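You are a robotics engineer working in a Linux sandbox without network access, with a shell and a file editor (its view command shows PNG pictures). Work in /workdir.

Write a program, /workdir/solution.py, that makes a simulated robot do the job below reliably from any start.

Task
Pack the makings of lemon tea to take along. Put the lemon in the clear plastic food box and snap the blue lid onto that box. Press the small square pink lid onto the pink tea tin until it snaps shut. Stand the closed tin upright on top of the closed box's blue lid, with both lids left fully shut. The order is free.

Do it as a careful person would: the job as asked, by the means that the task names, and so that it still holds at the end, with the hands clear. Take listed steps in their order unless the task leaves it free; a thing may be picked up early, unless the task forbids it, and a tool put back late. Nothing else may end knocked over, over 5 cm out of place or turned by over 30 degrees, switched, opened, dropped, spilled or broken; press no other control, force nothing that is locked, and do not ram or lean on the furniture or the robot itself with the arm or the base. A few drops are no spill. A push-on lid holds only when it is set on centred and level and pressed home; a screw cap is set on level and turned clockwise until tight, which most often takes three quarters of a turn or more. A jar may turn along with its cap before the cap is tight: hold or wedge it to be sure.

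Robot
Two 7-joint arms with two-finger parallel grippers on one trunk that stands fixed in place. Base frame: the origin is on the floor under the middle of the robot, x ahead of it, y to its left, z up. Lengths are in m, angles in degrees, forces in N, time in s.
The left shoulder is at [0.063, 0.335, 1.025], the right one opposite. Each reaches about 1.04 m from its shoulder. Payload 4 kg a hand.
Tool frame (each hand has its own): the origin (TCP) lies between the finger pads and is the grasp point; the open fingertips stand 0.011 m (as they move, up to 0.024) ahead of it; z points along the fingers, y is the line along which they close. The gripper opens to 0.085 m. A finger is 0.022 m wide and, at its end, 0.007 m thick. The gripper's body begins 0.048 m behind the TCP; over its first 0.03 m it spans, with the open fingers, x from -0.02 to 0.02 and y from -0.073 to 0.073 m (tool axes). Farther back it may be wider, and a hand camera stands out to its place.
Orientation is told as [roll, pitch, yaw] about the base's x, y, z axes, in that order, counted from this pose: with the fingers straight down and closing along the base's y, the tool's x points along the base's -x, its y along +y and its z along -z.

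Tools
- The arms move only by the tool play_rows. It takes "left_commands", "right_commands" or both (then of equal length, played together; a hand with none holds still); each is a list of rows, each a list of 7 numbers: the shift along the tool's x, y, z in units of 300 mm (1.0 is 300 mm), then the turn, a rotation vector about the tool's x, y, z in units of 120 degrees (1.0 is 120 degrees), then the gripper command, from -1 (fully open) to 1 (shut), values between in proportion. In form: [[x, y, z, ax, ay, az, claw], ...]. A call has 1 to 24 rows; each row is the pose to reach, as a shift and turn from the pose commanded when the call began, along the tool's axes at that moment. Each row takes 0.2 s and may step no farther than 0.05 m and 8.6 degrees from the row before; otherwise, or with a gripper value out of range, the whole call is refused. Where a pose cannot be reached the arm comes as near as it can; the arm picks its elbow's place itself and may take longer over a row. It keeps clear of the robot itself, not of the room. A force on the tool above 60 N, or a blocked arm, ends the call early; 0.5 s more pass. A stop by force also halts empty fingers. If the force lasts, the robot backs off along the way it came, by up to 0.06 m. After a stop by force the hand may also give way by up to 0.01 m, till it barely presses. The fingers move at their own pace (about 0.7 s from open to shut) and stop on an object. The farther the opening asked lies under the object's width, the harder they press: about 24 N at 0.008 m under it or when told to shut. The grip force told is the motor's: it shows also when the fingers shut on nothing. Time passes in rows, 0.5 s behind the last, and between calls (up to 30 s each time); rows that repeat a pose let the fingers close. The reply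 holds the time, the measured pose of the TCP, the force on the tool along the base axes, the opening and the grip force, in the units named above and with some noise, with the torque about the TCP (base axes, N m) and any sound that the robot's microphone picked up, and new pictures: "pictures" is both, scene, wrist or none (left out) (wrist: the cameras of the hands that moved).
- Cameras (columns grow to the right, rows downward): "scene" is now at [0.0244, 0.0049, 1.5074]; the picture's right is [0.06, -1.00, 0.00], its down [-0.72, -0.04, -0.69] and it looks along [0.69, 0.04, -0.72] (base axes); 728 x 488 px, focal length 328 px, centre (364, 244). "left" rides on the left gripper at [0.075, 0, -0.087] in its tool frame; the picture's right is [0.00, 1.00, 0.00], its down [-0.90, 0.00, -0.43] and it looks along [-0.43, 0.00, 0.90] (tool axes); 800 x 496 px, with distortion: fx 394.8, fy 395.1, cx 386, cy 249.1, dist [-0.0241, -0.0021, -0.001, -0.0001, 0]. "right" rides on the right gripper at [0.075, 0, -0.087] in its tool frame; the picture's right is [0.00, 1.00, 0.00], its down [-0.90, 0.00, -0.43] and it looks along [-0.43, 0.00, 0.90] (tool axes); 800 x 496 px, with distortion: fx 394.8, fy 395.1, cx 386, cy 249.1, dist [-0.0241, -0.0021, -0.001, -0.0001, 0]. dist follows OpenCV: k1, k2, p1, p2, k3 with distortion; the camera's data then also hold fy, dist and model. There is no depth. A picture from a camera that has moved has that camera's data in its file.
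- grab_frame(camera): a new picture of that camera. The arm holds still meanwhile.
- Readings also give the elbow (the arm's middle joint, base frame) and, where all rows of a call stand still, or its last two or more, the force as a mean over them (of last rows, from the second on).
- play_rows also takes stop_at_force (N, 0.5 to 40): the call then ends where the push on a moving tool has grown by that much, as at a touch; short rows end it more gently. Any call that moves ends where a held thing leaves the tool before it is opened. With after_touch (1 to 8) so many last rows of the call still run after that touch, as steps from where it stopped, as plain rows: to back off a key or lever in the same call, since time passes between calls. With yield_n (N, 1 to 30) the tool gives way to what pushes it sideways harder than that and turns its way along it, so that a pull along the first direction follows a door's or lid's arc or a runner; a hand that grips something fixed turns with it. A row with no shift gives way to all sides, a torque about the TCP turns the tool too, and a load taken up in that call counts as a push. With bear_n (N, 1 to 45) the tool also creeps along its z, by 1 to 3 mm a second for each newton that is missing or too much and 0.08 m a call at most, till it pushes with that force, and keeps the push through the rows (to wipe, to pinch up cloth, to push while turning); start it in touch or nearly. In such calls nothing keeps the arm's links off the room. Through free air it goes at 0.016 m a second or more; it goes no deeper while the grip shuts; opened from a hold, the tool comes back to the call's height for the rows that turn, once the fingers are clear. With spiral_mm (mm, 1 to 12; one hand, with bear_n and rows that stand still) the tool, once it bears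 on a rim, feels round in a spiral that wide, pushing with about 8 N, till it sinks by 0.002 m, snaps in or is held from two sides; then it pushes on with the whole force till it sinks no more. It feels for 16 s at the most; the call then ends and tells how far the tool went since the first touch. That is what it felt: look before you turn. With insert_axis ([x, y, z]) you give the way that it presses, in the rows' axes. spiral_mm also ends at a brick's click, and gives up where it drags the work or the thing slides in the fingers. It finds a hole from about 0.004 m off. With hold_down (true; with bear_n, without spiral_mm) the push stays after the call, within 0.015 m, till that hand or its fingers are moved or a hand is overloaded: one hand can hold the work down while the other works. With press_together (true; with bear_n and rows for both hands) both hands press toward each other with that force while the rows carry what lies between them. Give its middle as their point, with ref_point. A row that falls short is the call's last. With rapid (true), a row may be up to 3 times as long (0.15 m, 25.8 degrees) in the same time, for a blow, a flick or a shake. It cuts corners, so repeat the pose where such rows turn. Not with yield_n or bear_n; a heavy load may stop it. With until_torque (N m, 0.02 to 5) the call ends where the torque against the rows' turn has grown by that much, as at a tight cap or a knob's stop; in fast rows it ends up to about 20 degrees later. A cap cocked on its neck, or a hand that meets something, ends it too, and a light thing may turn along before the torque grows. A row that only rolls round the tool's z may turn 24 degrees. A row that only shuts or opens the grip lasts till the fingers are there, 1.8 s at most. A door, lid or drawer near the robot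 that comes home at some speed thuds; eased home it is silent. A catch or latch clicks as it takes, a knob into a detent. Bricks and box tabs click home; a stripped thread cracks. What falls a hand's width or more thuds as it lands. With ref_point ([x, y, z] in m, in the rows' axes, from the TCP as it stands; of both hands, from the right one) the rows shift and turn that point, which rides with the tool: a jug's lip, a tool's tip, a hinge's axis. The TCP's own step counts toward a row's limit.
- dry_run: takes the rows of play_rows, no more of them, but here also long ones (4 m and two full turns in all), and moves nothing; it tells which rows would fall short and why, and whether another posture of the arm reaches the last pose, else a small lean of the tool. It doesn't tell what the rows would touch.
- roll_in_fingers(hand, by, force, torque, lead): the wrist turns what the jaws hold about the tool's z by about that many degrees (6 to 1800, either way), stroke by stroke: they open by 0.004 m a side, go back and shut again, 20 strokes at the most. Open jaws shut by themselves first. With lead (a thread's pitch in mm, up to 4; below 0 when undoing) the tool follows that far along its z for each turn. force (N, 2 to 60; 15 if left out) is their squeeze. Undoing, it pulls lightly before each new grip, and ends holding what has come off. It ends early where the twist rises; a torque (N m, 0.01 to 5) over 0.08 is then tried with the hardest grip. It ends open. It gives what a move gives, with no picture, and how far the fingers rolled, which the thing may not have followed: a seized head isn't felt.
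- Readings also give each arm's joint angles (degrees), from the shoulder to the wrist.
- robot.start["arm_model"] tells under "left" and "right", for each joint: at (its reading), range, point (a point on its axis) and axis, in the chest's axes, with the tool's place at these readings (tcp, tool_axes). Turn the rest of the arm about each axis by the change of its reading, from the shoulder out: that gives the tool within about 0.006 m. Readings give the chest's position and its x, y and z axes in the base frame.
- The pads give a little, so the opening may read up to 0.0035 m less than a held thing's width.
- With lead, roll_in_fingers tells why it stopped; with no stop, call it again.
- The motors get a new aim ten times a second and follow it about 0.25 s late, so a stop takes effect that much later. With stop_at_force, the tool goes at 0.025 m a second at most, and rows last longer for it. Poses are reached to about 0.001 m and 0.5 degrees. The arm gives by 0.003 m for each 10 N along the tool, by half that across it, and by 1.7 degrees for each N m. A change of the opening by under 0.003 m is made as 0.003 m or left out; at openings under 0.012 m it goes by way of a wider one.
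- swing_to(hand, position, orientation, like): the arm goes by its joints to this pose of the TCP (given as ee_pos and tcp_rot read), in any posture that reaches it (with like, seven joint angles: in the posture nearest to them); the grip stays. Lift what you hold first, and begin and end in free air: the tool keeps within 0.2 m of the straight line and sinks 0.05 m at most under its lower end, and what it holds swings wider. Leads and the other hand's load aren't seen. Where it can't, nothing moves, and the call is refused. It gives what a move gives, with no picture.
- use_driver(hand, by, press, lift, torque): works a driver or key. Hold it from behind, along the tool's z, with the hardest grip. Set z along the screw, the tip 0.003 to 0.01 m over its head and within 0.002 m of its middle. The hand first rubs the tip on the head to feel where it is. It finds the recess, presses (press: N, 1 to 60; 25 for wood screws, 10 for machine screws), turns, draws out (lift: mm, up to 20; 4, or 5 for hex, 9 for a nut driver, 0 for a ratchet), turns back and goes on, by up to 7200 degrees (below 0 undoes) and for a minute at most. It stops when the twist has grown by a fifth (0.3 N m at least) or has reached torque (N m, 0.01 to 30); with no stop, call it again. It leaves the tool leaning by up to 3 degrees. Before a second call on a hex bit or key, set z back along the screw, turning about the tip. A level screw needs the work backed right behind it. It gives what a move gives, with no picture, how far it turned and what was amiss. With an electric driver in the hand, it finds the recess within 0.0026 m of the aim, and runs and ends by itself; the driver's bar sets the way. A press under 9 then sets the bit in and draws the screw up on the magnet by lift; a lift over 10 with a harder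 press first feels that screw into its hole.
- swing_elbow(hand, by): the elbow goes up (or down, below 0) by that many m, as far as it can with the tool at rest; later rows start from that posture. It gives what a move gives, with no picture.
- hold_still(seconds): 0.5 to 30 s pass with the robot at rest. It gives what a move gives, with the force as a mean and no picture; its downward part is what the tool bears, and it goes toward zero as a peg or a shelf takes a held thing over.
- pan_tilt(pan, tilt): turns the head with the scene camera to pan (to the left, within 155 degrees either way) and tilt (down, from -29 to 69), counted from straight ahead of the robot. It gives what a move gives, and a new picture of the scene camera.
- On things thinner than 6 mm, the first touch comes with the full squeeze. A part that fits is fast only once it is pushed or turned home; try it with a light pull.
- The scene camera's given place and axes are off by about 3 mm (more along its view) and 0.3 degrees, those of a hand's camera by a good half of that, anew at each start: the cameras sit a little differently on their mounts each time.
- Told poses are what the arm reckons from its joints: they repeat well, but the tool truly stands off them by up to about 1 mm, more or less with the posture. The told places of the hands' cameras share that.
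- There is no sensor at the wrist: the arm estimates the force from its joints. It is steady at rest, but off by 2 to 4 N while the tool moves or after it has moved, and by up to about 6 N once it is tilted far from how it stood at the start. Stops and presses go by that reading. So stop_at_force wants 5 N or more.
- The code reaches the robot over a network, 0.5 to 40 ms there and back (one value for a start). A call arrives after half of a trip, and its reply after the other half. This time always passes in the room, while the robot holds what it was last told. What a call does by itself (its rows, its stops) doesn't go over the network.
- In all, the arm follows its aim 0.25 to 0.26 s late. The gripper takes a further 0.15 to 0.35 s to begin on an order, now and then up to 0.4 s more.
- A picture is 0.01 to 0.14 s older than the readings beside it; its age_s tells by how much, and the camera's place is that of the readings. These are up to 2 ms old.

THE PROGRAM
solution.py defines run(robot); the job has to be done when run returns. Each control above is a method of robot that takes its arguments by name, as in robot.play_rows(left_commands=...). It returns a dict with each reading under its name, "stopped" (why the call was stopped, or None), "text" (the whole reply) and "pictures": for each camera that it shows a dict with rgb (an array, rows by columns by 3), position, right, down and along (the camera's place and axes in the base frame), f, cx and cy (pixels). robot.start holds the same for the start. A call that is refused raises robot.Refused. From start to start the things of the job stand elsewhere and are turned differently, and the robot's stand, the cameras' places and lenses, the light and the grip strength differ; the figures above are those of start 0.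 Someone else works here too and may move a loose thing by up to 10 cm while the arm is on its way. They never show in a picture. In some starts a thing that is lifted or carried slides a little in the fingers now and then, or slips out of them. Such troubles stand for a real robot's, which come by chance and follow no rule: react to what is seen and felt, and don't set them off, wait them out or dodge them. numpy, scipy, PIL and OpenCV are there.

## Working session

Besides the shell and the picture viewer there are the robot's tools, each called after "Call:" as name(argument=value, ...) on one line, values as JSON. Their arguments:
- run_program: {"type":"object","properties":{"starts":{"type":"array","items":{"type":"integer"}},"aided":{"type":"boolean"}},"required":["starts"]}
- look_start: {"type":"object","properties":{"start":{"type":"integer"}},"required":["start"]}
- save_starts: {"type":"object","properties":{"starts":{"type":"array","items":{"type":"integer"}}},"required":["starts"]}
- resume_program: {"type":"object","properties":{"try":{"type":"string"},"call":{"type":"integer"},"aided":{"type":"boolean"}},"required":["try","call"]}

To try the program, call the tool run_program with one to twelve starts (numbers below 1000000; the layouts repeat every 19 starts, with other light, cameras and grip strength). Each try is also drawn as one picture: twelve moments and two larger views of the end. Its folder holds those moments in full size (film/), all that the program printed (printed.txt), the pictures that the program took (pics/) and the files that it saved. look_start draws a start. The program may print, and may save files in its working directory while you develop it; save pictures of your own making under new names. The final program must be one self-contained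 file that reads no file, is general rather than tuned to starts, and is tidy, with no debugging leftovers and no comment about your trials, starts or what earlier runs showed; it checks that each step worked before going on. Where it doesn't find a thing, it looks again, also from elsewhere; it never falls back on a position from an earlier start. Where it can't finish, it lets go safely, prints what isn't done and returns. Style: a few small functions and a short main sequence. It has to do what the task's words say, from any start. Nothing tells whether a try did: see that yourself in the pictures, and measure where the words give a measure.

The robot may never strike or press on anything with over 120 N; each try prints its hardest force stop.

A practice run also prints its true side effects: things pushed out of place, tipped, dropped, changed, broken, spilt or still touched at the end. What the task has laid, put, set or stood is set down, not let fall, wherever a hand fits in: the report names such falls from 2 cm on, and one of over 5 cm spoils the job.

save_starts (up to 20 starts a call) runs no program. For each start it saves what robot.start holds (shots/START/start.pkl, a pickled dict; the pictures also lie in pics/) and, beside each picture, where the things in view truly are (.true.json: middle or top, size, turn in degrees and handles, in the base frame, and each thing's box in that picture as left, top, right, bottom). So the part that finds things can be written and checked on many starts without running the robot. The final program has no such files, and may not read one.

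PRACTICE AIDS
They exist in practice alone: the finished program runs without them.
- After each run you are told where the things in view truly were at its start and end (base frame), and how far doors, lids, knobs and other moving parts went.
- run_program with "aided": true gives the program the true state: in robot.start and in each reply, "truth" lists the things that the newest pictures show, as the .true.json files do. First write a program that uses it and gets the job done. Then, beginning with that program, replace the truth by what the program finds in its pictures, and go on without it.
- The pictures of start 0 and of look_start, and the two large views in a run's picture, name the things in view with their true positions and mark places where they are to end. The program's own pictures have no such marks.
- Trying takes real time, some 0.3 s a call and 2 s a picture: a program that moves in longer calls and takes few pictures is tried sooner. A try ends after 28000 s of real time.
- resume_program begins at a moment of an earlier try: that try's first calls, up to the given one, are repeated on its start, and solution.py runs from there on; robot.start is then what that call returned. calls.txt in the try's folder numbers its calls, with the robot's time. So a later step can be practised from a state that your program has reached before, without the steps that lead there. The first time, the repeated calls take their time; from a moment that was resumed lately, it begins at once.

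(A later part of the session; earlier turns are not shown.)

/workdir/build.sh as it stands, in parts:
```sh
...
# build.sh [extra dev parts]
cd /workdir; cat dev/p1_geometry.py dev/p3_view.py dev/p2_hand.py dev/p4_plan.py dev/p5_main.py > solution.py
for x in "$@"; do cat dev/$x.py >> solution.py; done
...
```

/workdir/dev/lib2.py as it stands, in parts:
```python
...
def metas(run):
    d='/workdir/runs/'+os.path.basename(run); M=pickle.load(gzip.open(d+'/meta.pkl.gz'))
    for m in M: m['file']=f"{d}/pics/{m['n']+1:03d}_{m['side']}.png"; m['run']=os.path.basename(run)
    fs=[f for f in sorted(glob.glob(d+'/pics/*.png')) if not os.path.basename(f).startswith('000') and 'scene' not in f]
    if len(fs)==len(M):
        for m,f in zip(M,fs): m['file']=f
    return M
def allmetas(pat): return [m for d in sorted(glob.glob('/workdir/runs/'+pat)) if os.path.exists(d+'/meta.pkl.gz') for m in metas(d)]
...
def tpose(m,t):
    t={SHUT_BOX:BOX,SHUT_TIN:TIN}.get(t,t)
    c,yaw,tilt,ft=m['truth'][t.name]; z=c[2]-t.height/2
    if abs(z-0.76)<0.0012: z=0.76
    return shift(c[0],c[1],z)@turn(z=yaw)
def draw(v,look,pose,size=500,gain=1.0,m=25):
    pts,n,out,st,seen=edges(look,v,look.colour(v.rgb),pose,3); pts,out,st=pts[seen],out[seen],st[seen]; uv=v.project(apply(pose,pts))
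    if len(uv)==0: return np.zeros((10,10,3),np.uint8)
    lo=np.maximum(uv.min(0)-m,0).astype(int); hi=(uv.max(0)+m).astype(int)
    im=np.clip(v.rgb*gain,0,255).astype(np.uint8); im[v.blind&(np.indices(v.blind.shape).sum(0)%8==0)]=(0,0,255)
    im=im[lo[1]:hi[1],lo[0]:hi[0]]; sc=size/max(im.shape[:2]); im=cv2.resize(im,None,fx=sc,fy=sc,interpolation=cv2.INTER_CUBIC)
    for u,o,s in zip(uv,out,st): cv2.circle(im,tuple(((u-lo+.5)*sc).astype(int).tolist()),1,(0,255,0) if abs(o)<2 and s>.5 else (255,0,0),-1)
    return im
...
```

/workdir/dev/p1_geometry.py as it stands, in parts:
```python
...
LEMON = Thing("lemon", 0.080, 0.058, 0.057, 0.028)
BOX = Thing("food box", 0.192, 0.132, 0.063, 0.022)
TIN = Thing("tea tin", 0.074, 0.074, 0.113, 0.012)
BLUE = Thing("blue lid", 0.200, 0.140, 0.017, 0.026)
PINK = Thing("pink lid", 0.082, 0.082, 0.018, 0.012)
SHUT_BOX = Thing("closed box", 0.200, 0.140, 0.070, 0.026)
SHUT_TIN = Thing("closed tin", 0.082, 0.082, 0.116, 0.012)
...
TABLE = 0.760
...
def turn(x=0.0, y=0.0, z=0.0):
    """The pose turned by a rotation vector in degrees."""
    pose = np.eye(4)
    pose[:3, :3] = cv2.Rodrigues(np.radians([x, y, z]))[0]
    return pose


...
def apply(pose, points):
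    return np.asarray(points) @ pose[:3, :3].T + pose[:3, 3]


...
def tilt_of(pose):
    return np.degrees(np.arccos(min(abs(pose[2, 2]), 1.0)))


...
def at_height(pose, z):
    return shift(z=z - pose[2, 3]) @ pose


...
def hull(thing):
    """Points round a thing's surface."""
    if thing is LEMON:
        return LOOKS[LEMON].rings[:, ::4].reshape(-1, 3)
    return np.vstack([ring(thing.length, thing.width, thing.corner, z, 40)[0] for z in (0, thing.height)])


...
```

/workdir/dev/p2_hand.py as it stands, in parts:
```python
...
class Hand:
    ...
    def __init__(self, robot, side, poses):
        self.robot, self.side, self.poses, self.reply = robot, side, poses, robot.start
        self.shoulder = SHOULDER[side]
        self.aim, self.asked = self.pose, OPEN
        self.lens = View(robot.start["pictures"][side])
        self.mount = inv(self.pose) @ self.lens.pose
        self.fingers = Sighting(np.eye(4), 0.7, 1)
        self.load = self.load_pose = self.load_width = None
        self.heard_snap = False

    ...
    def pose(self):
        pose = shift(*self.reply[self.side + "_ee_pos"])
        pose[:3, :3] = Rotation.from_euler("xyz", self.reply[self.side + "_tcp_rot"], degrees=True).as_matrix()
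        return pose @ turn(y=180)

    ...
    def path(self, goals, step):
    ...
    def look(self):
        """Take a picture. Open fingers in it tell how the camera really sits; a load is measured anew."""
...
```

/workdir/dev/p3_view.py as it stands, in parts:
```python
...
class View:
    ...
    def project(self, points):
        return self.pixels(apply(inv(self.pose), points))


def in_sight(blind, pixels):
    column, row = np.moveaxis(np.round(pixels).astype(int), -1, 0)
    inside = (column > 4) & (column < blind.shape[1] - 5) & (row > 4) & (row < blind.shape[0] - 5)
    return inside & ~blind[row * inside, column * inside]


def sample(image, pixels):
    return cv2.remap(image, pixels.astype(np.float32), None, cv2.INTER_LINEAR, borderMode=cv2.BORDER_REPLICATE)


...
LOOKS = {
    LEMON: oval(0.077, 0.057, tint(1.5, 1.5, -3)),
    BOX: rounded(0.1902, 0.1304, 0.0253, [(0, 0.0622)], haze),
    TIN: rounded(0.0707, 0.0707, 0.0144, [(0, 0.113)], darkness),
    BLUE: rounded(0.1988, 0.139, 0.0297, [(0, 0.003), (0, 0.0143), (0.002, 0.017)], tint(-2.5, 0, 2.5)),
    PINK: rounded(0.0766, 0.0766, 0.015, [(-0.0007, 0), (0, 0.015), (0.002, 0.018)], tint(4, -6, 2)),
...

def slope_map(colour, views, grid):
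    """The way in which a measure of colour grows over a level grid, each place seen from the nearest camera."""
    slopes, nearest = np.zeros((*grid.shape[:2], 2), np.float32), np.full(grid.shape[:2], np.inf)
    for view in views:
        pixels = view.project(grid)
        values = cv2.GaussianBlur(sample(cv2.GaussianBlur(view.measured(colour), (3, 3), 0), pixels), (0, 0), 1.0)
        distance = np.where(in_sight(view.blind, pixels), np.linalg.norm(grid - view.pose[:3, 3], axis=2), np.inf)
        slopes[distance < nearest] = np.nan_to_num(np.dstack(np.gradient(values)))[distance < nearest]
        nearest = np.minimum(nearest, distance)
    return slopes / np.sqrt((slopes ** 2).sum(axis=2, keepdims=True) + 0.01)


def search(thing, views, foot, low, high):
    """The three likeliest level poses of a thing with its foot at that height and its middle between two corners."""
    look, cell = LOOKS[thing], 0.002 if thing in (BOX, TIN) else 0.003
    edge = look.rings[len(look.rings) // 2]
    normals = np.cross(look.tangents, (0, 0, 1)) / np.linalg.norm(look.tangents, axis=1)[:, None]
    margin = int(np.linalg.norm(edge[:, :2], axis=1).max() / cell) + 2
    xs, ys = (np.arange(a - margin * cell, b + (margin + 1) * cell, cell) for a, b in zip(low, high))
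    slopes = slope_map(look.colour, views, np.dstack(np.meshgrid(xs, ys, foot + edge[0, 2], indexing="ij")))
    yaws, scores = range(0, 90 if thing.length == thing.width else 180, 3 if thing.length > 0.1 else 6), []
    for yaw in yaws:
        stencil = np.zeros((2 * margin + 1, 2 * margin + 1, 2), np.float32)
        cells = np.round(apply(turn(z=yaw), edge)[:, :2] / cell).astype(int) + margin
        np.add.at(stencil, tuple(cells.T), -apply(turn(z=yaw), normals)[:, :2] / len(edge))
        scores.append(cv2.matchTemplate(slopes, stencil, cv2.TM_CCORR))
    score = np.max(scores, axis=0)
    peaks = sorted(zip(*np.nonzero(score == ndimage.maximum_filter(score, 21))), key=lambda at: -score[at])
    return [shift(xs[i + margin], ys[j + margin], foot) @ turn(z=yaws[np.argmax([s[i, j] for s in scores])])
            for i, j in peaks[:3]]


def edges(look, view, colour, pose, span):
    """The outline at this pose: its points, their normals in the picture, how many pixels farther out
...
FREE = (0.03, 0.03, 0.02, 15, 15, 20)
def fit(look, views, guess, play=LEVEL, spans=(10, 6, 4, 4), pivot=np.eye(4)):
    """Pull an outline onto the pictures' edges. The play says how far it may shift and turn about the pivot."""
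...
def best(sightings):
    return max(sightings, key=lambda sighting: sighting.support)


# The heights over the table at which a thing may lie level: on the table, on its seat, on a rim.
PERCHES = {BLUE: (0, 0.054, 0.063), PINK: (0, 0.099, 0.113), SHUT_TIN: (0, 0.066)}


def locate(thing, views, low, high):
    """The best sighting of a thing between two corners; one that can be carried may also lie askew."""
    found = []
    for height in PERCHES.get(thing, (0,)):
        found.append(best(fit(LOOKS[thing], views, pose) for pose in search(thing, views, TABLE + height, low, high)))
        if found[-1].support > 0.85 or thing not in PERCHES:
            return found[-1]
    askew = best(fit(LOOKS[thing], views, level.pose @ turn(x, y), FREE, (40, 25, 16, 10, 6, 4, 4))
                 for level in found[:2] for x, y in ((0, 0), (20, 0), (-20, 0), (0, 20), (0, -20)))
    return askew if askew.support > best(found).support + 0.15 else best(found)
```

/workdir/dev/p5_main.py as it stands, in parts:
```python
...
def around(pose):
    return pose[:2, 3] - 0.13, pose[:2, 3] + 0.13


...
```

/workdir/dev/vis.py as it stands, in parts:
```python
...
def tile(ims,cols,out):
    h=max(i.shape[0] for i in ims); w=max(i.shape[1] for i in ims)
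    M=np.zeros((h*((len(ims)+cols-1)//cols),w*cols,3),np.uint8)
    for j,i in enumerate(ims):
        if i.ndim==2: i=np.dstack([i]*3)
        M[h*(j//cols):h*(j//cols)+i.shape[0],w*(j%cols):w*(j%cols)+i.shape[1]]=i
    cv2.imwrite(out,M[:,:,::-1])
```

View /workdir/pics/a.png

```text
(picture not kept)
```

```bash
cd /workdir; for d in runs/011_*; do echo $d; grep -v "^  [0-9]" $d/log.txt | grep -E "TRUE blue|HELD blue|CHOOSE_GRIP blue" | grep -B2 -m1 "HELD blue" | cut -c1-130|tail -2; grep "CHOOSE_GRIP blue" $d/log.txt | sed -n 2p | cut -c1-100;  grep "TRUE blue" $d/log.txt | head -1; done
```

```text
runs/011_start10
      TRUE blue lid [0.792, -0.039, 0.854] -87.0 0 [0.845, 0.863]
HELD blue lid 0.33/0.33 [-0.3  0.2 -0.5] [ 0.   0.2 -0.1] [0.7916, -0.0393, 0.8448] yaw 93.3 tilt 0.1
CHOOSE_GRIP blue lid right [0.7708, -0.3938, 0.7989] yaw 0.1 tilt 25.0 (0.01s)
      TRUE blue lid [0.77, -0.3, 0.768] -90.0 0 [0.76, 0.777]
runs/011_start12
      TRUE blue lid [0.7, -0.086, 0.844] -69.0 6 [0.826, 0.862]
HELD blue lid 0.36/0.36 [  2.8  -1.8 -10.2] [-0.7  6.2 -0.1] [0.7002, -0.0865, 0.8351] yaw 111.2 tilt 6.1
CHOOSE_GRIP blue lid right [0.724, -0.4435, 0.7985] yaw 0.1 tilt 15.0 (0.02s)
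      TRUE blue lid [0.72, -0.35, 0.768] -90.0 0 [0.76, 0.777]
runs/011_start17
      TRUE blue lid [0.656, -0.085, 0.852] 1.0 2 [0.841, 0.863]
HELD blue lid 0.29/0.29 [-0.1 -1.  -3.1] [ 2.6  0.4 -0.2] [0.6572, -0.0854, 0.8426] yaw -178.5 tilt 2.6
CHOOSE_GRIP blue lid right [0.6558, -0.302, 0.7965] yaw -90.0 tilt 0.0 (0.02s)
      TRUE blue lid [0.72, -0.3, 0.768] -90.0 0 [0.76, 0.777]
runs/011_start2
      TRUE blue lid [0.767, -0.026, 0.851] -37.0 2 [0.84, 0.862]
HELD blue lid 0.49/0.50 [-1.   0.1 -2.4] [ 2.1  0.1 -0. ] [0.767, -0.0261, 0.8424] yaw 142.6 tilt 2.2
CHOOSE_GRIP blue lid right [0.7078, -0.358, 0.7978] yaw -89.9 tilt 8.0 (0.02s)
      TRUE blue lid [0.77, -0.35, 0.768] -90.0 0 [0.76, 0.777]
runs/011_start20
      TRUE blue lid [0.688, 0.047, 0.853] -150.0 0 [0.844, 0.862]
HELD blue lid 0.27/0.34 [-0.8  0.8 -0.4] [0.6 0.3 0. ] [0.6878, 0.0473, 0.8443] yaw 30.3 tilt 0.8
CHOOSE_GRIP blue lid right [0.7208, -0.3435, 0.7965] yaw -0.0 tilt 0.0 (0.02s)
      TRUE blue lid [0.72, -0.25, 0.768] -90.0 0 [0.76, 0.777]
runs/011_start22
      TRUE blue lid [0.72, -0.3, 0.768] -90.0 0 [0.76, 0.777]
runs/011_start23
      TRUE blue lid [0.788, -0.052, 0.852] -162.0 0 [0.843, 0.861]
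HELD blue lid 0.34/0.34 [-0.4  0.  -0.6] [0.1 0.4 0.2] [0.788, -0.0517, 0.8433] yaw 18.5 tilt 0.5
CHOOSE_GRIP blue lid right [0.7782, -0.3924, 0.7978] yaw 0.1 tilt 8.0 (0.01s)
      TRUE blue lid [0.77, -0.3, 0.768] -90.0 0 [0.76, 0.777]
runs/011_start25
      TRUE blue lid [0.676, 0.018, 0.853] -106.0 0 [0.844, 0.861]
HELD blue lid 0.35/0.39 [-1.8  0.1 -0.8] [0.5 0.6 0.1] [0.6757, 0.0186, 0.8433] yaw 74.3 tilt 0.8
CHOOSE_GRIP blue lid right [0.6791, -0.3926, 0.7978] yaw 0.1 tilt 8.0 (0.02s)
      TRUE blue lid [0.67, -0.3, 0.768] -90.0 0 [0.76, 0.777]
runs/011_start28
      TRUE blue lid [0.784, -0.121, 0.854] -18.0 0 [0.845, 0.862]
HELD blue lid 0.41/0.41 [-0.5  0.1 -0.7] [-0.1 -0.4 -0. ] [0.7838, -0.1206, 0.8446] yaw 162.0 tilt 0.5
CHOOSE_GRIP blue lid right [0.7268, -0.254, 0.7978] yaw 0.1 tilt 8.0 (0.02s)
      TRUE blue lid [0.72, -0.35, 0.768] -90.0 0 [0.76, 0.777]
runs/011_start5
      TRUE blue lid [0.657, 0.012, 0.853] -90.0 0 [0.845, 0.862]
HELD blue lid 0.34/0.36 [ 0.6 -0.5 -0.8] [0.3 0.6 0.1] [0.6571, 0.0123, 0.8441] yaw 90.2 tilt 0.7
CHOOSE_GRIP blue lid right [0.7186, -0.3942, 0.7965] yaw 0.0 tilt 0.0 (0.02s)
      TRUE blue lid [0.72, -0.3, 0.768] -90.0 0 [0.76, 0.777]
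runs/011_start7
      TRUE blue lid [0.647, -0.043, 0.853] -71.0 0 [0.844, 0.861]
HELD blue lid 0.33/0.34 [ 0.  -0.5 -0.9] [0.6 0.7 0.1] [0.646, -0.0424, 0.8437] yaw 109.5 tilt 1.0
CHOOSE_GRIP blue lid right [0.7275, -0.3932, 0.7978] yaw 0.0 tilt 8.0 (0.02s)
      TRUE blue lid [0.72, -0.3, 0.768] -90.0 0 [0.76, 0.777]
runs/011_start8
      TRUE blue lid [0.714, 0.009, 0.841] -93.0 6 [0.822, 0.86]
HELD blue lid 0.27/0.32 [-2.2 -0.2 -0.1] [-0.2  0.1  1. ] [0.7144, 0.0096, 0.844] yaw 86.5 tilt 0.2
CHOOSE_GRIP blue lid right [0.7291, -0.3953, 0.7978] yaw 0.1 tilt 8.0 (0.01s)
      TRUE blue lid [0.72, -0.3, 0.768] -90.0 0 [0.76, 0.777]
```

```bash
cd /workdir && cat > /tmp/a.py <<'E'
import sys; sys.path.insert(0,'/workdir')
from dev.lib2 import *
M=metas('011_start22')
ms=[m for m in M if m['truth']['lemon'][0][1]<0 and m['tool'][2,3]<1.0 and not m['load']][:4:3]
ims=[]
for m in ms:
    v=V(m); p=tpose(m,LEMON)
    for z in (0.76,0.764):
        s=fit(LOOKS[LEMON],[v],at_height(p,z)); print(z,s.support,err(LEMON,s.pose,p)); ims.append(draw(v,LOOKS[LEMON],s.pose,380))
M=metas('011_start8'); m=M[20]; v=V(m,False)
im=v.rgb.astype(np.uint8).copy()
pts,n,out,st,seen=edges(LOOKS[BLUE],v,v.measured(LOOKS[BLUE].colour),m['tool']@m['load_pose'],3)
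for u in v.project(apply(m['tool']@m['load_pose'],pts)): cv2.circle(im,tuple(u.astype(int).tolist()),2,(0,255,0),-1)
cv2.imwrite('/workdir/pics/b.png',im[:,:,::-1])
tile(ims,4,'/workdir/pics/a.png')
E
python /tmp/a.py; grep -E "^  (6[5-9]|7[0-7]) " runs/011_start8/log.txt | cut -c1-200
```

```text
0.76 0.575 [ 2.42 -2.2  -3.5   1.63  0.  ]
0.764 0.875 [ 1.64 -1.32  0.5  -1.47  0.  ]
0.76 0.5375 [ 2.85  0.39 -3.5  -5.    0.  ]
0.764 0.875 [ 1.88 -0.35  0.5  -1.35  0.  ]
  65 t123.1 r n7 [0.7288, -0.3949, 0.8378] [0.0, 8.1, -179.6] F [0.4, -2.0, -0.1] op 0.0349
  66 grab_frame {'camera': 'right'}
  67 t125.8 r n10 [0.7293, -0.3949, 0.7975] [0.0, 8.1, -179.6] F [0.1, -1.3, 1.2] op 0.0349
  68 t127.1 r n1 [0.7298, -0.3949, 0.7987] [0.0, 8.2, -179.6] F [-0.2, -0.7, 3.9] op 0.012
  69 t130.2 r n11 [0.7177, -0.0842, 0.883] [0.1, 8.2, 175.9] F [0.1, -1.2, -0.7] op 0.0115
  70 grab_frame {'camera': 'right'}
  71 t131.6 r n4 [0.7473, -0.1337, 0.8833] [-0.1, 8.2, 173.7] F [0.4, 0.6, -1.1] op 0.0115
  72 t132.7 r n2 [0.7404, -0.1384, 0.8787] [-2.7, 11.7, 173.2] F [1.9, -0.3, 0.0] op 0.0115
  73 grab_frame {'camera': 'right'}
  74 t137.1 r n19 [0.7499, -0.1309, 0.856] [0.1, 7.0, 173.7] F [0.0, -0.5, 2.1] op 0.012
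  75 t139.0 r n5 [0.7494, -0.1316, 0.8544] [0.1, 6.9, 173.6] F [0.3, 0.2, 2.3] op 0.012 stopped in row 5 (right hand): FORCE's line, as far along as t
  76 grab_frame {'camera': 'right'}
  77 t140.3 r n1 [0.7493, -0.1319, 0.8542] [0.1, 6.9, 173.6] F [0.3, 0.3, 1.4] op 0.0304
```

View /workdir/pics/a.png

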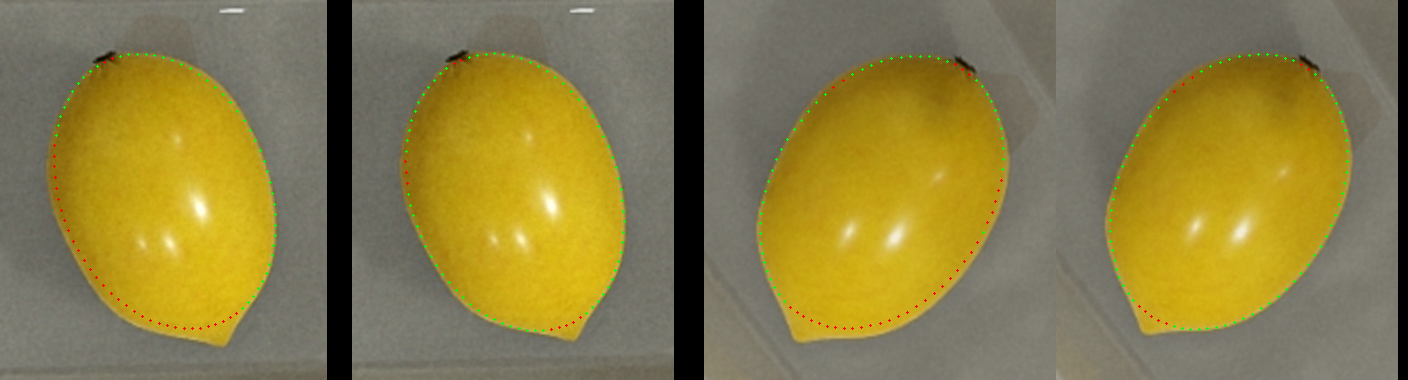

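View /workdir/pics/b.png

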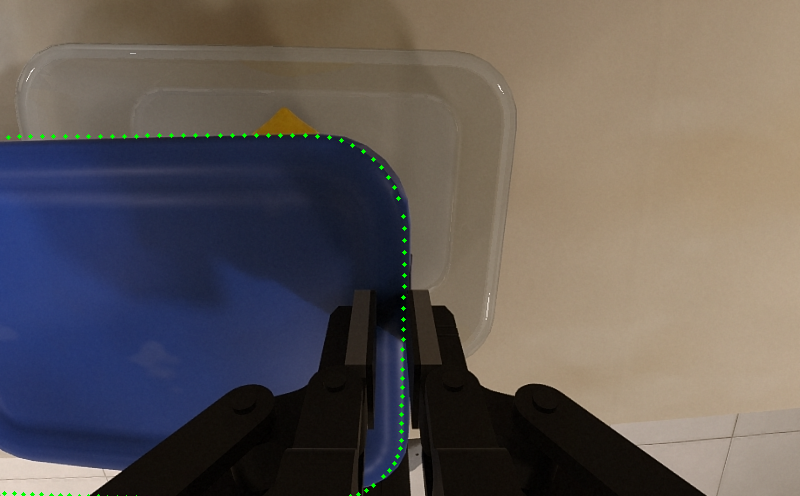

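```bash
cd /workdir && cp -r dev /tmp/dev_011 && python - <<'E'
import re
p='dev/p3_view.py'; s=open(p).read()
a=s.index('def slope_map'); b=s.index('def search')
s=s[:a]+'''def slope_map(colour, view, grid):
    """The way in which a measure of colour grows over a level grid."""
    pixels = view.project(grid)
    values = cv2.GaussianBlur(sample(cv2.GaussianBlur(view.measured(colour), (3, 3), 0), pixels), (0, 0), 1.0)
    slopes = np.nan_to_num(np.dstack(np.gradient(values))) * in_sight(view.blind, pixels)[..., None]
    return slopes / np.sqrt((slopes ** 2).sum(axis=2, keepdims=True) + 0.01)


'''+s[b:]
s=s.replace('def search(thing, views, foot','def search(thing, view, foot').replace('slope_map(look.colour, views, np','slope_map(look.colour, view, np')
a=s.index('# The heights over the table')
s=s[:a]+'''# The heights over the table at which a thing may lie level: on the table, on its seat, on a rim.
PERCHES = {LEMON: (0, 0.004), BLUE: (0, 0.054, 0.063), PINK: (0, 0.099, 0.113), SHUT_TIN: (0, 0.066)}


def is_plausible(thing, pose):
    lowest = apply(pose, hull(thing))[:, 2].min() - TABLE
    return tilt_of(pose) < 45 and -0.012 < lowest < PERCHES[thing][-1] + 0.015


def locate(thing, views, low, high):
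    """The best sighting of a thing between two corners; one that can be carried may also lie askew."""
    levels = []
    for height in PERCHES.get(thing, (0,)):
        guesses = [pose for view in views for pose in search(thing, view, TABLE + height, low, high)]
        levels.append(best(fit(LOOKS[thing], views, guess) for guess in guesses))
        if levels[-1].support > 0.85 or thing not in PERCHES:
            return levels[-1]
    askew = [fit(LOOKS[thing], views, level.pose @ turn(x, y), FREE, (40, 25, 16, 10, 6, 4, 4))
             for level in levels[:2] for x, y in ((0, 0), (20, 0), (-20, 0), (0, 20), (0, -20))]
    return best(levels + [sighting for sighting in askew if is_plausible(thing, sighting.pose)
                          and sighting.support > max(best(levels).support + 0.15, 0.0)])


'''
open(p,'w').write(s)
E
cat > /tmp/a.py <<'E'
import sys; sys.path.insert(0,'/workdir')
from dev.lib2 import *
from multiprocessing import Pool
cv2.setNumThreads(1)
R=old(); print(len(R), set(m['tag'] for ms in R.values() for m in ms))
E
python /tmp/a.py; nproc; ls pics | head -50
```

```text
23 {'seated blue lid', 'seated pink lid', 'carry blue lid', 'hover pink lid', 'top pink lid loose', 'top lemon', 'top blue lid shut', 'gripped blue lid', 'over blue lid', 'top blue lid', 'tilted blue lid', 'top food box filled', 'hover lemon', 'tilted pink lid', 'gripped lemon', 'survey', 'hover blue lid', 'carry food box', 'top pink lid', 'top pink lid stacked', 'setback', 'top pink lid shut', 'over tea tin', 'top tea tin', 'top pink lid again', 'top blue lid again', 'carry tea tin', 'gripped pink lid', 'over food box', 'top food box', 'top blue lid loose'}
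2
a.png
b.png
ds_00789.pkl
f_blue.png
f_food.png
f_lemon.png
f_pink.png
f_tea.png
fingers.pkl
m0.png
m12.png
m18.png
m6.png
v1.png
```

```bash
cd /workdir && cat > dev/t_find.py <<'E'
import sys; sys.path.insert(0,'/workdir')
import os; os.environ['OMP_NUM_THREADS']='1'; os.environ['OPENBLAS_NUM_THREADS']='1'
from dev.lib2 import *
from multiprocessing import Pool
cv2.setNumThreads(1)
def things(m):
    T=m['truth']; out=[]
    z=lambda n:T[n][0][2]; lv=lambda n:T[n][2]<2
    if abs(z('pink lid')-0.769)<0.002 and lv('pink lid'): out+=[PINK,TIN]
    if abs(z('pink lid')-z('tea tin')-0.0505)<0.002 and lv('pink lid'): out+=[SHUT_TIN]
    if abs(z('blue lid')-0.768)<0.002: out+=[BLUE,BOX,LEMON]
    if abs(z('blue lid')-0.821)<0.002 and z('tea tin')<0.83: out+=[SHUT_BOX]
    return out
def inview(v,t,p): return in_sight(v.blind,v.project(apply(p,LOOKS[t].rings[-1 if t is not LEMON else 6]))).mean()
def one(a):
    m,names=a; v=V(m); res=[]
    for t in things(m):
        if t.name not in names: continue
        p=tpose(m,t)
        if inview(v,t,p)<0.97: continue
        s=locate(t,[v],*around(p)); e=err(t,s.pose,p)
        res.append((m['file'],t.name,m['tool'][2,3]>1.1,s.support,np.linalg.norm(e[:3]),e))
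    return res
def data():
    return [m for ms in old().values() for m in ms if not m['load'] and m['tag'].startswith(('survey','top'))]+[m for m in allmetas('01*') if not m['load'] and m['tool'][2,3]>0.92 and m['truth']]
if __name__=='__main__':
    names=sys.argv[1].split(','); D=data()[::int(sys.argv[2])]
    with Pool(2) as P: R=[r for rs in P.map(one,[(m,names) for m in D],8) for r in rs]
    for n in names:
        for far in (True,False):
            r=[x for x in R if x[1]==n and x[2]==far]
            if not r: continue
            print(n,'far' if far else 'near',len(r),'support pct',np.percentile([x[3] for x in r],[0,2,10,50]),'err',np.percentile([x[4] for x in r],[50,90,98,100]))
            for x in [x for x in r if x[3]<0.62 or x[4]>12][:8]: print('    ',x[0][14:],round(x[3],2),x[5])
E
time python dev/t_find.py "pink lid,closed tin,lemon" 1
```

```text
pink lid far 31 support pct [0.56 0.61 0.77 0.86] err [ 1.67  2.66  9.6  19.85]
     011_start12/pics/005_left.png 0.9 [-1.02  6.13 18.85  1.22 29.6 ]
     011_start28/pics/005_right.png 0.56 [-0.99  2.2   0.   -0.46  0.  ]
pink lid near 91 support pct [0.57 0.78 0.86 0.96] err [ 0.86  1.73  5.45 16.2 ]
     009_start14/pics/003_left.png 0.98 [ 3.14 -1.21 15.85  1.93 24.92]
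     009_start18/pics/003_left.png 0.92 [-1.64  0.66 13.59 -0.2  30.27]
     009_start9/pics/006_right.png 0.57 [-1.19 -0.71  0.   -0.04  0.  ]
closed tin far 109 support pct [0.51 0.61 0.79 0.96] err [ 1.91  2.86 29.54 32.21]
     011_start20/pics/067_left.png 0.52 [ 0.38  4.14  0.   -7.85  0.  ]
     011_start20/pics/090_left.png 0.61 [0.29 0.98 0.   0.03 0.  ]
     011_start20/pics/137_left.png 0.51 [ 0.41  4.78  0.   -7.74  0.  ]
     011_start25/pics/049_left.png 0.62 [0.55 0.88 0.   0.72 0.  ]
     011_start25/pics/117_left.png 0.61 [0.34 1.24 0.   0.79 0.  ]
     011_start8/pics/118_left.png 0.89 [13.23 24.42  6.03  1.95 14.21]
     011_start8/pics/122_left.png 0.89 [12.32 23.56  4.55  1.93 13.49]
     011_start8/pics/127_left.png 0.87 [10.79 27.08  8.12  3.39 14.52]
closed tin near 100 support pct [0.72 0.77 0.85 0.99] err [ 0.97  1.66  5.27 18.56]
     009_start14/pics/128_left.png 0.93 [ 13.51 -11.1    6.19   0.     9.38]
lemon far 93 support pct [0.86 0.87 0.9  0.97] err [ 4.83 10.97 13.65 13.73]
     011_start12/pics/088_left.png 1.0 [-3.8  11.47  1.33 -7.64 34.54]
     011_start2/pics/081_left.png 0.98 [-8.79 -6.88  7.99 -1.94 24.21]
     011_start2/pics/094_left.png 0.98 [-8.66 -7.15  7.85 -2.4  23.42]
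     011_start23/pics/005_left.png 1.0 [-5.39 -7.36 -9.34 -0.72 12.48]
     011_start23/pics/047_left.png 1.0 [-4.26 -7.2  -8.77 -0.83 12.57]
     011_start23/pics/072_left.png 0.94 [-13.1    3.8   -0.43   2.07  21.9 ]
lemon near 152 support pct [0.69 0.79 0.85 0.9 ] err [ 3.78  7.49 12.68 17.66]
     008_start11/pics/003_left.png 1.0 [  8.21  -0.95 -12.1    1.63   6.82]
     008_start8/pics/037_left.png 0.89 [ -3.55  -1.14 -15.25  -1.89   2.02]
     009_start16/pics/006_right.png 0.92 [13.87  7.01 -8.38  2.6  20.05]
     011_start10/pics/015_left.png 1.0 [ -4.6  -11.83   0.49  -1.51  20.75]
real	0m43.208s
user	1m12.867s
sys	0m3.005s
```

```bash
cd /workdir && cat > /tmp/a.py <<'E'
import sys; sys.path.insert(0,'/workdir')
from dev.t_find import *
D={m['file'][14:]:m for m in data()}
ims=[]
for f,t in [('009_start14/pics/003_left.png',PINK),('009_start18/pics/003_left.png',PINK),('009_start9/pics/006_right.png',PINK),('011_start12/pics/005_left.png',PINK),('009_start14/pics/128_left.png',SHUT_TIN),('011_start8/pics/118_left.png',SHUT_TIN),('011_start20/pics/067_left.png',SHUT_TIN),('011_start28/pics/005_right.png',PINK)]:
    m=D[f]; v=V(m); p=tpose(m,t); s=fit(LOOKS[t],[v],p); print(f,m.get('tag'),round(s.support,2),err(t,s.pose,p),(p[:3,3]-v.pose[:3,3]))
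    ims.append(draw(v,LOOKS[t],s.pose,380))
tile(ims,4,'/workdir/pics/a.png')
E
python /tmp/a.py
```

```text
009_start14/pics/003_left.png survey 0.81 [ 0.73 -1.91  0.    0.07  0.  ] [-0.02  0.   -0.43]
009_start18/pics/003_left.png survey 0.76 [-0.18  1.6   0.    0.67  0.  ] [ 0.03  0.   -0.43]
009_start9/pics/006_right.png survey 0.57 [-1.19 -0.71  0.   -0.04  0.  ] [ 0.03  0.37 -0.43]
011_start12/pics/005_left.png None 0.75 [ 1.44 -1.25  0.    0.39  0.  ] [ 0.08 -0.07 -0.5 ]
009_start14/pics/128_left.png top pink lid stacked 0.7 [ 0.79 -0.23  0.    0.34  0.  ] [ 0.    0.   -0.31]
011_start8/pics/118_left.png None 0.8 [ 0.65  0.01  0.   -0.18  0.  ] [ 0.13 -0.15 -0.5 ]
011_start20/pics/067_left.png None 0.62 [0.27 0.56 0.   0.06 0.  ] [ 0.11 -0.11 -0.5 ]
011_start28/pics/005_right.png None 0.56 [-0.99  2.2   0.   -0.46  0.  ] [ 0.08  0.33 -0.5 ]
```

View /workdir/pics/a.png

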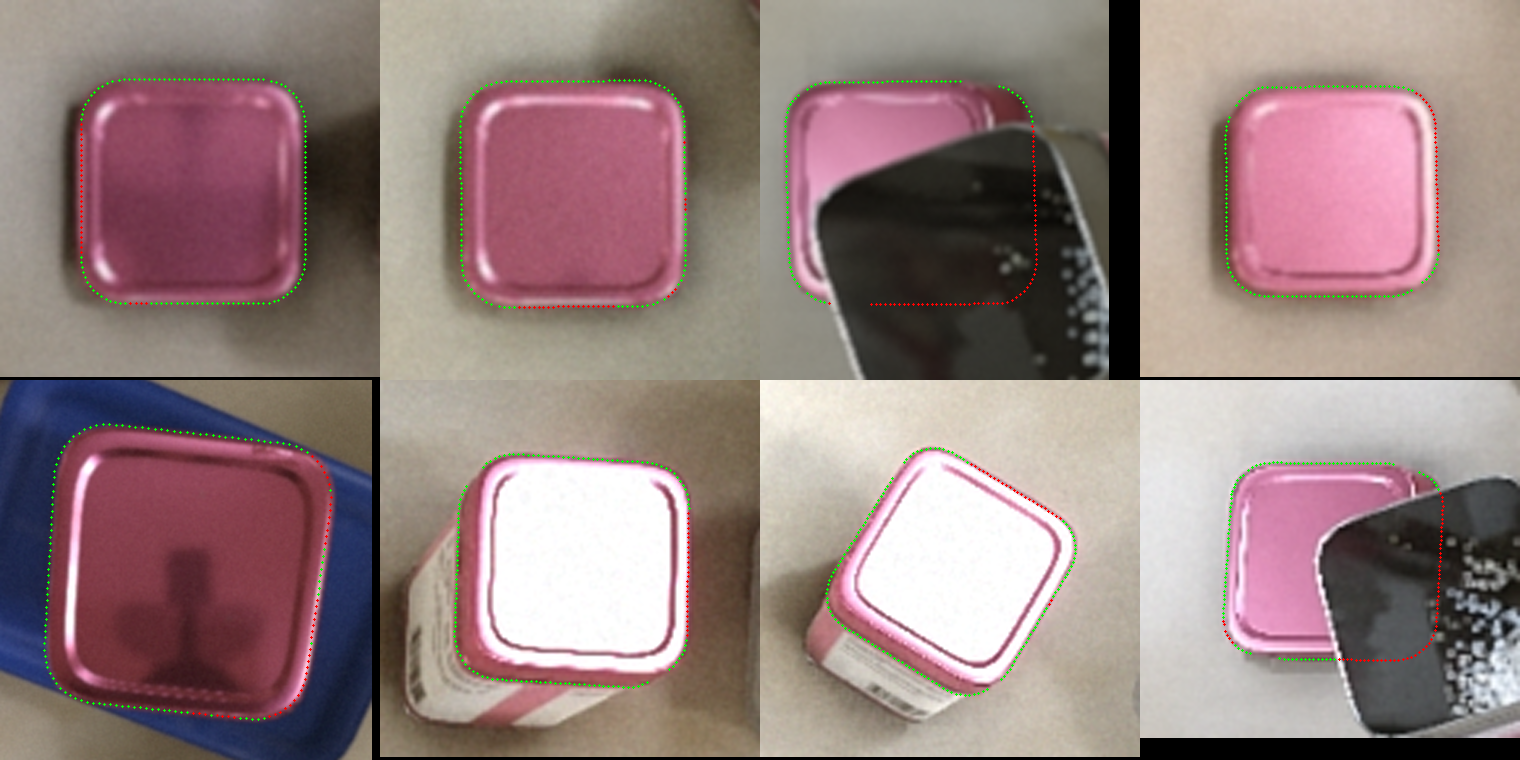

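```bash
cd /workdir && cat > /tmp/a.py <<'E'
import sys; sys.path.insert(0,'/workdir')
from dev.t_find import *
def sup2(t,v,p):
    pts,n,out,clear,seen=edges(LOOKS[t],v,v.measured(LOOKS[t].colour),p,1); return clear.mean()
def both(t,v,c):
    lv=[best(fit(LOOKS[t],[v],g) for g in search(t,v,TABLE+h,*around(c))) for h in PERCHES[t]]
    ak=[fit(LOOKS[t],[v],l.pose@turn(x,y),FREE,(40,25,16,10,6,4,4)) for l in lv[:2] for x,y in ((0, 0), (20, 0), (-20, 0), (0, 20), (0, -20))]
    return best(lv),best(ak)
A=[m for ms in old().values() for m in ms if not m['load']]+[m for m in allmetas('01*') if not m['load'] and m['truth']]
for m in A:
    for t in (PINK,BLUE):
        c,yaw,tilt,ft=m['truth'][t.name]
        if tilt>=3 and m['tool'][2,3]>0.9:
            v=V(m); p=tpose(m,t)
            if inview(v,t,p)<0.8: continue
            l,a=both(t,v,p); mid=lambda s:np.round((apply(s.pose,(0,0,t.height/2))-c)*1000)
            print(m['file'][14:],t.name,'z',c[2],'tilt',tilt,'d',round(np.linalg.norm(v.pose[:3,3]-c),2),f'level {l.support:.2f} {sup2(t,v,l.pose):.2f}',mid(l),f'askew {a.support:.2f} {sup2(t,v,a.pose):.2f}',mid(a),round(tilt_of(a.pose)))
D={m['file'][14:]:m for m in data()}
for f,t in [('009_start14/pics/003_left.png',PINK),('009_start18/pics/003_left.png',PINK),('011_start12/pics/005_left.png',PINK),('009_start14/pics/128_left.png',SHUT_TIN),('011_start8/pics/118_left.png',SHUT_TIN),('011_start20/pics/067_left.png',SHUT_TIN)]:
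    m=D[f]; v=V(m); p=tpose(m,t); l,a=both(t,v,p); print(f,f'level {l.support:.2f} {sup2(t,v,l.pose):.2f} askew {a.support:.2f} {sup2(t,v,a.pose):.2f}',round(sup2(t,v,fit(LOOKS[t],[v],p).pose),2))
E
python /tmp/a.py
```

```text
007_start2/pics/057_right.png blue lid z 0.829 tilt 8 d 0.28 level 0.62 0.76 [-2. -1.  2.] askew 1.00 1.00 [1. 0. 0.] 7
007_start2/pics/059_right.png blue lid z 0.829 tilt 8 d 0.28 level 0.64 0.77 [-2. -1.  2.] askew 1.00 1.00 [0. 0. 0.] 7
008_start10/pics/054_right.png blue lid z 0.803 tilt 20 d 0.27 level 0.52 0.55 [  5.   2. -35.] askew 0.82 0.82 [ 0. -0. -1.] 20
008_start10/pics/057_right.png blue lid z 0.803 tilt 20 d 0.28 level 0.50 0.51 [ -6.  17. -35.] askew 1.00 1.00 [ 0.  0. -0.] 20
008_start10/pics/059_right.png blue lid z 0.803 tilt 20 d 0.28 level 0.51 0.52 [ -6.  18. -35.] askew 1.00 1.00 [ 0.  0. -0.] 20
008_start10/pics/071_right.png blue lid z 0.803 tilt 20 d 0.27 level 0.54 0.55 [  5.   2. -35.] askew 0.81 0.81 [-0. -0. -1.] 20
008_start10/pics/073_right.png blue lid z 0.803 tilt 20 d 0.28 level 0.51 0.52 [ -6.  18. -35.] askew 1.00 1.00 [ 0.  0. -0.] 20
008_start10/pics/075_right.png blue lid z 0.803 tilt 20 d 0.28 level 0.51 0.52 [ -6.  18. -35.] askew 1.00 1.00 [ 0.  0. -0.] 20
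008_start10/pics/087_right.png blue lid z 0.803 tilt 20 d 0.27 level 0.54 0.55 [  4.   2. -35.] askew 0.81 0.81 [-0.  0. -1.] 20
008_start10/pics/089_right.png blue lid z 0.803 tilt 20 d 0.28 level 0.50 0.52 [ -6.  17. -35.] askew 1.00 1.00 [ 0.  0. -0.] 20
008_start10/pics/091_right.png blue lid z 0.803 tilt 20 d 0.28 level 0.51 0.52 [ -6.  18. -35.] askew 1.00 1.00 [ 0.  0. -0.] 20
008_start10/pics/103_right.png blue lid z 0.803 tilt 20 d 0.27 level 0.54 0.55 [  4.   2. -35.] askew 0.81 0.81 [-0.  0. -1.] 20
008_start10/pics/105_right.png blue lid z 0.803 tilt 20 d 0.28 level 0.51 0.52 [ -6.  17. -35.] askew 1.00 1.00 [ 0.  0. -0.] 20
008_start2/pics/101_left.png pink lid z 0.874 tilt 13 d 0.2 level 0.50 0.67 [ 1.  1. -6.] askew 0.85 0.89 [  5.  -0. -12.] 7
008_start5/pics/097_left.png pink lid z 0.874 tilt 13 d 0.2 level 0.61 0.69 [ 1. -0. -6.] askew 0.90 0.91 [  0.   4. -13.] 11
008_start7/pics/102_left.png pink lid z 0.875 tilt 15 d 0.2 level 0.56 0.74 [ 2.  1. -7.] askew 1.00 1.00 [1. 1. 2.] 13
008_start8/pics/062_right.png blue lid z 0.827 tilt 4 d 0.28 level 0.51 0.59 [-1. -1.  4.] askew 1.00 1.00 [ 1. -1.  0.] 4
011_start28/pics/027_left.png pink lid z 0.88 tilt 20 d 0.42 level 0.76 0.89 [  0.  -4. -12.] askew 0.85 0.94 [ 2.  1. -1.] 12
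011_start28/pics/029_right.png pink lid z 0.88 tilt 20 d 0.45 level 0.73 0.84 [  2.   7. -12.] askew 0.86 0.98 [ 0.  3. -5.] 17
011_start28/pics/033_left.png pink lid z 0.88 tilt 20 d 0.19 level 0.63 0.68 [ 1. -0.  2.] askew 0.99 1.00 [-0.  0.  1.] 20
011_start28/pics/036_left.png pink lid z 0.88 tilt 20 d 0.15 level 0.49 0.56 [ 6. -1.  2.] askew 0.87 0.91 [-0.  0.  0.] 18
009_start14/pics/003_left.png level 0.81 0.99 askew 0.97 1.00 0.99
009_start18/pics/003_left.png level 0.76 0.96 askew 0.92 0.99 0.96
011_start12/pics/005_left.png level 0.75 0.79 askew 0.94 0.92 0.79
009_start14/pics/128_left.png level 0.74 0.85 askew 0.93 0.96 0.89
011_start8/pics/118_left.png level 0.41 0.42 askew 0.89 0.92 0.83
011_start20/pics/067_left.png level 0.52 0.61 askew 0.90 0.92 0.74
```

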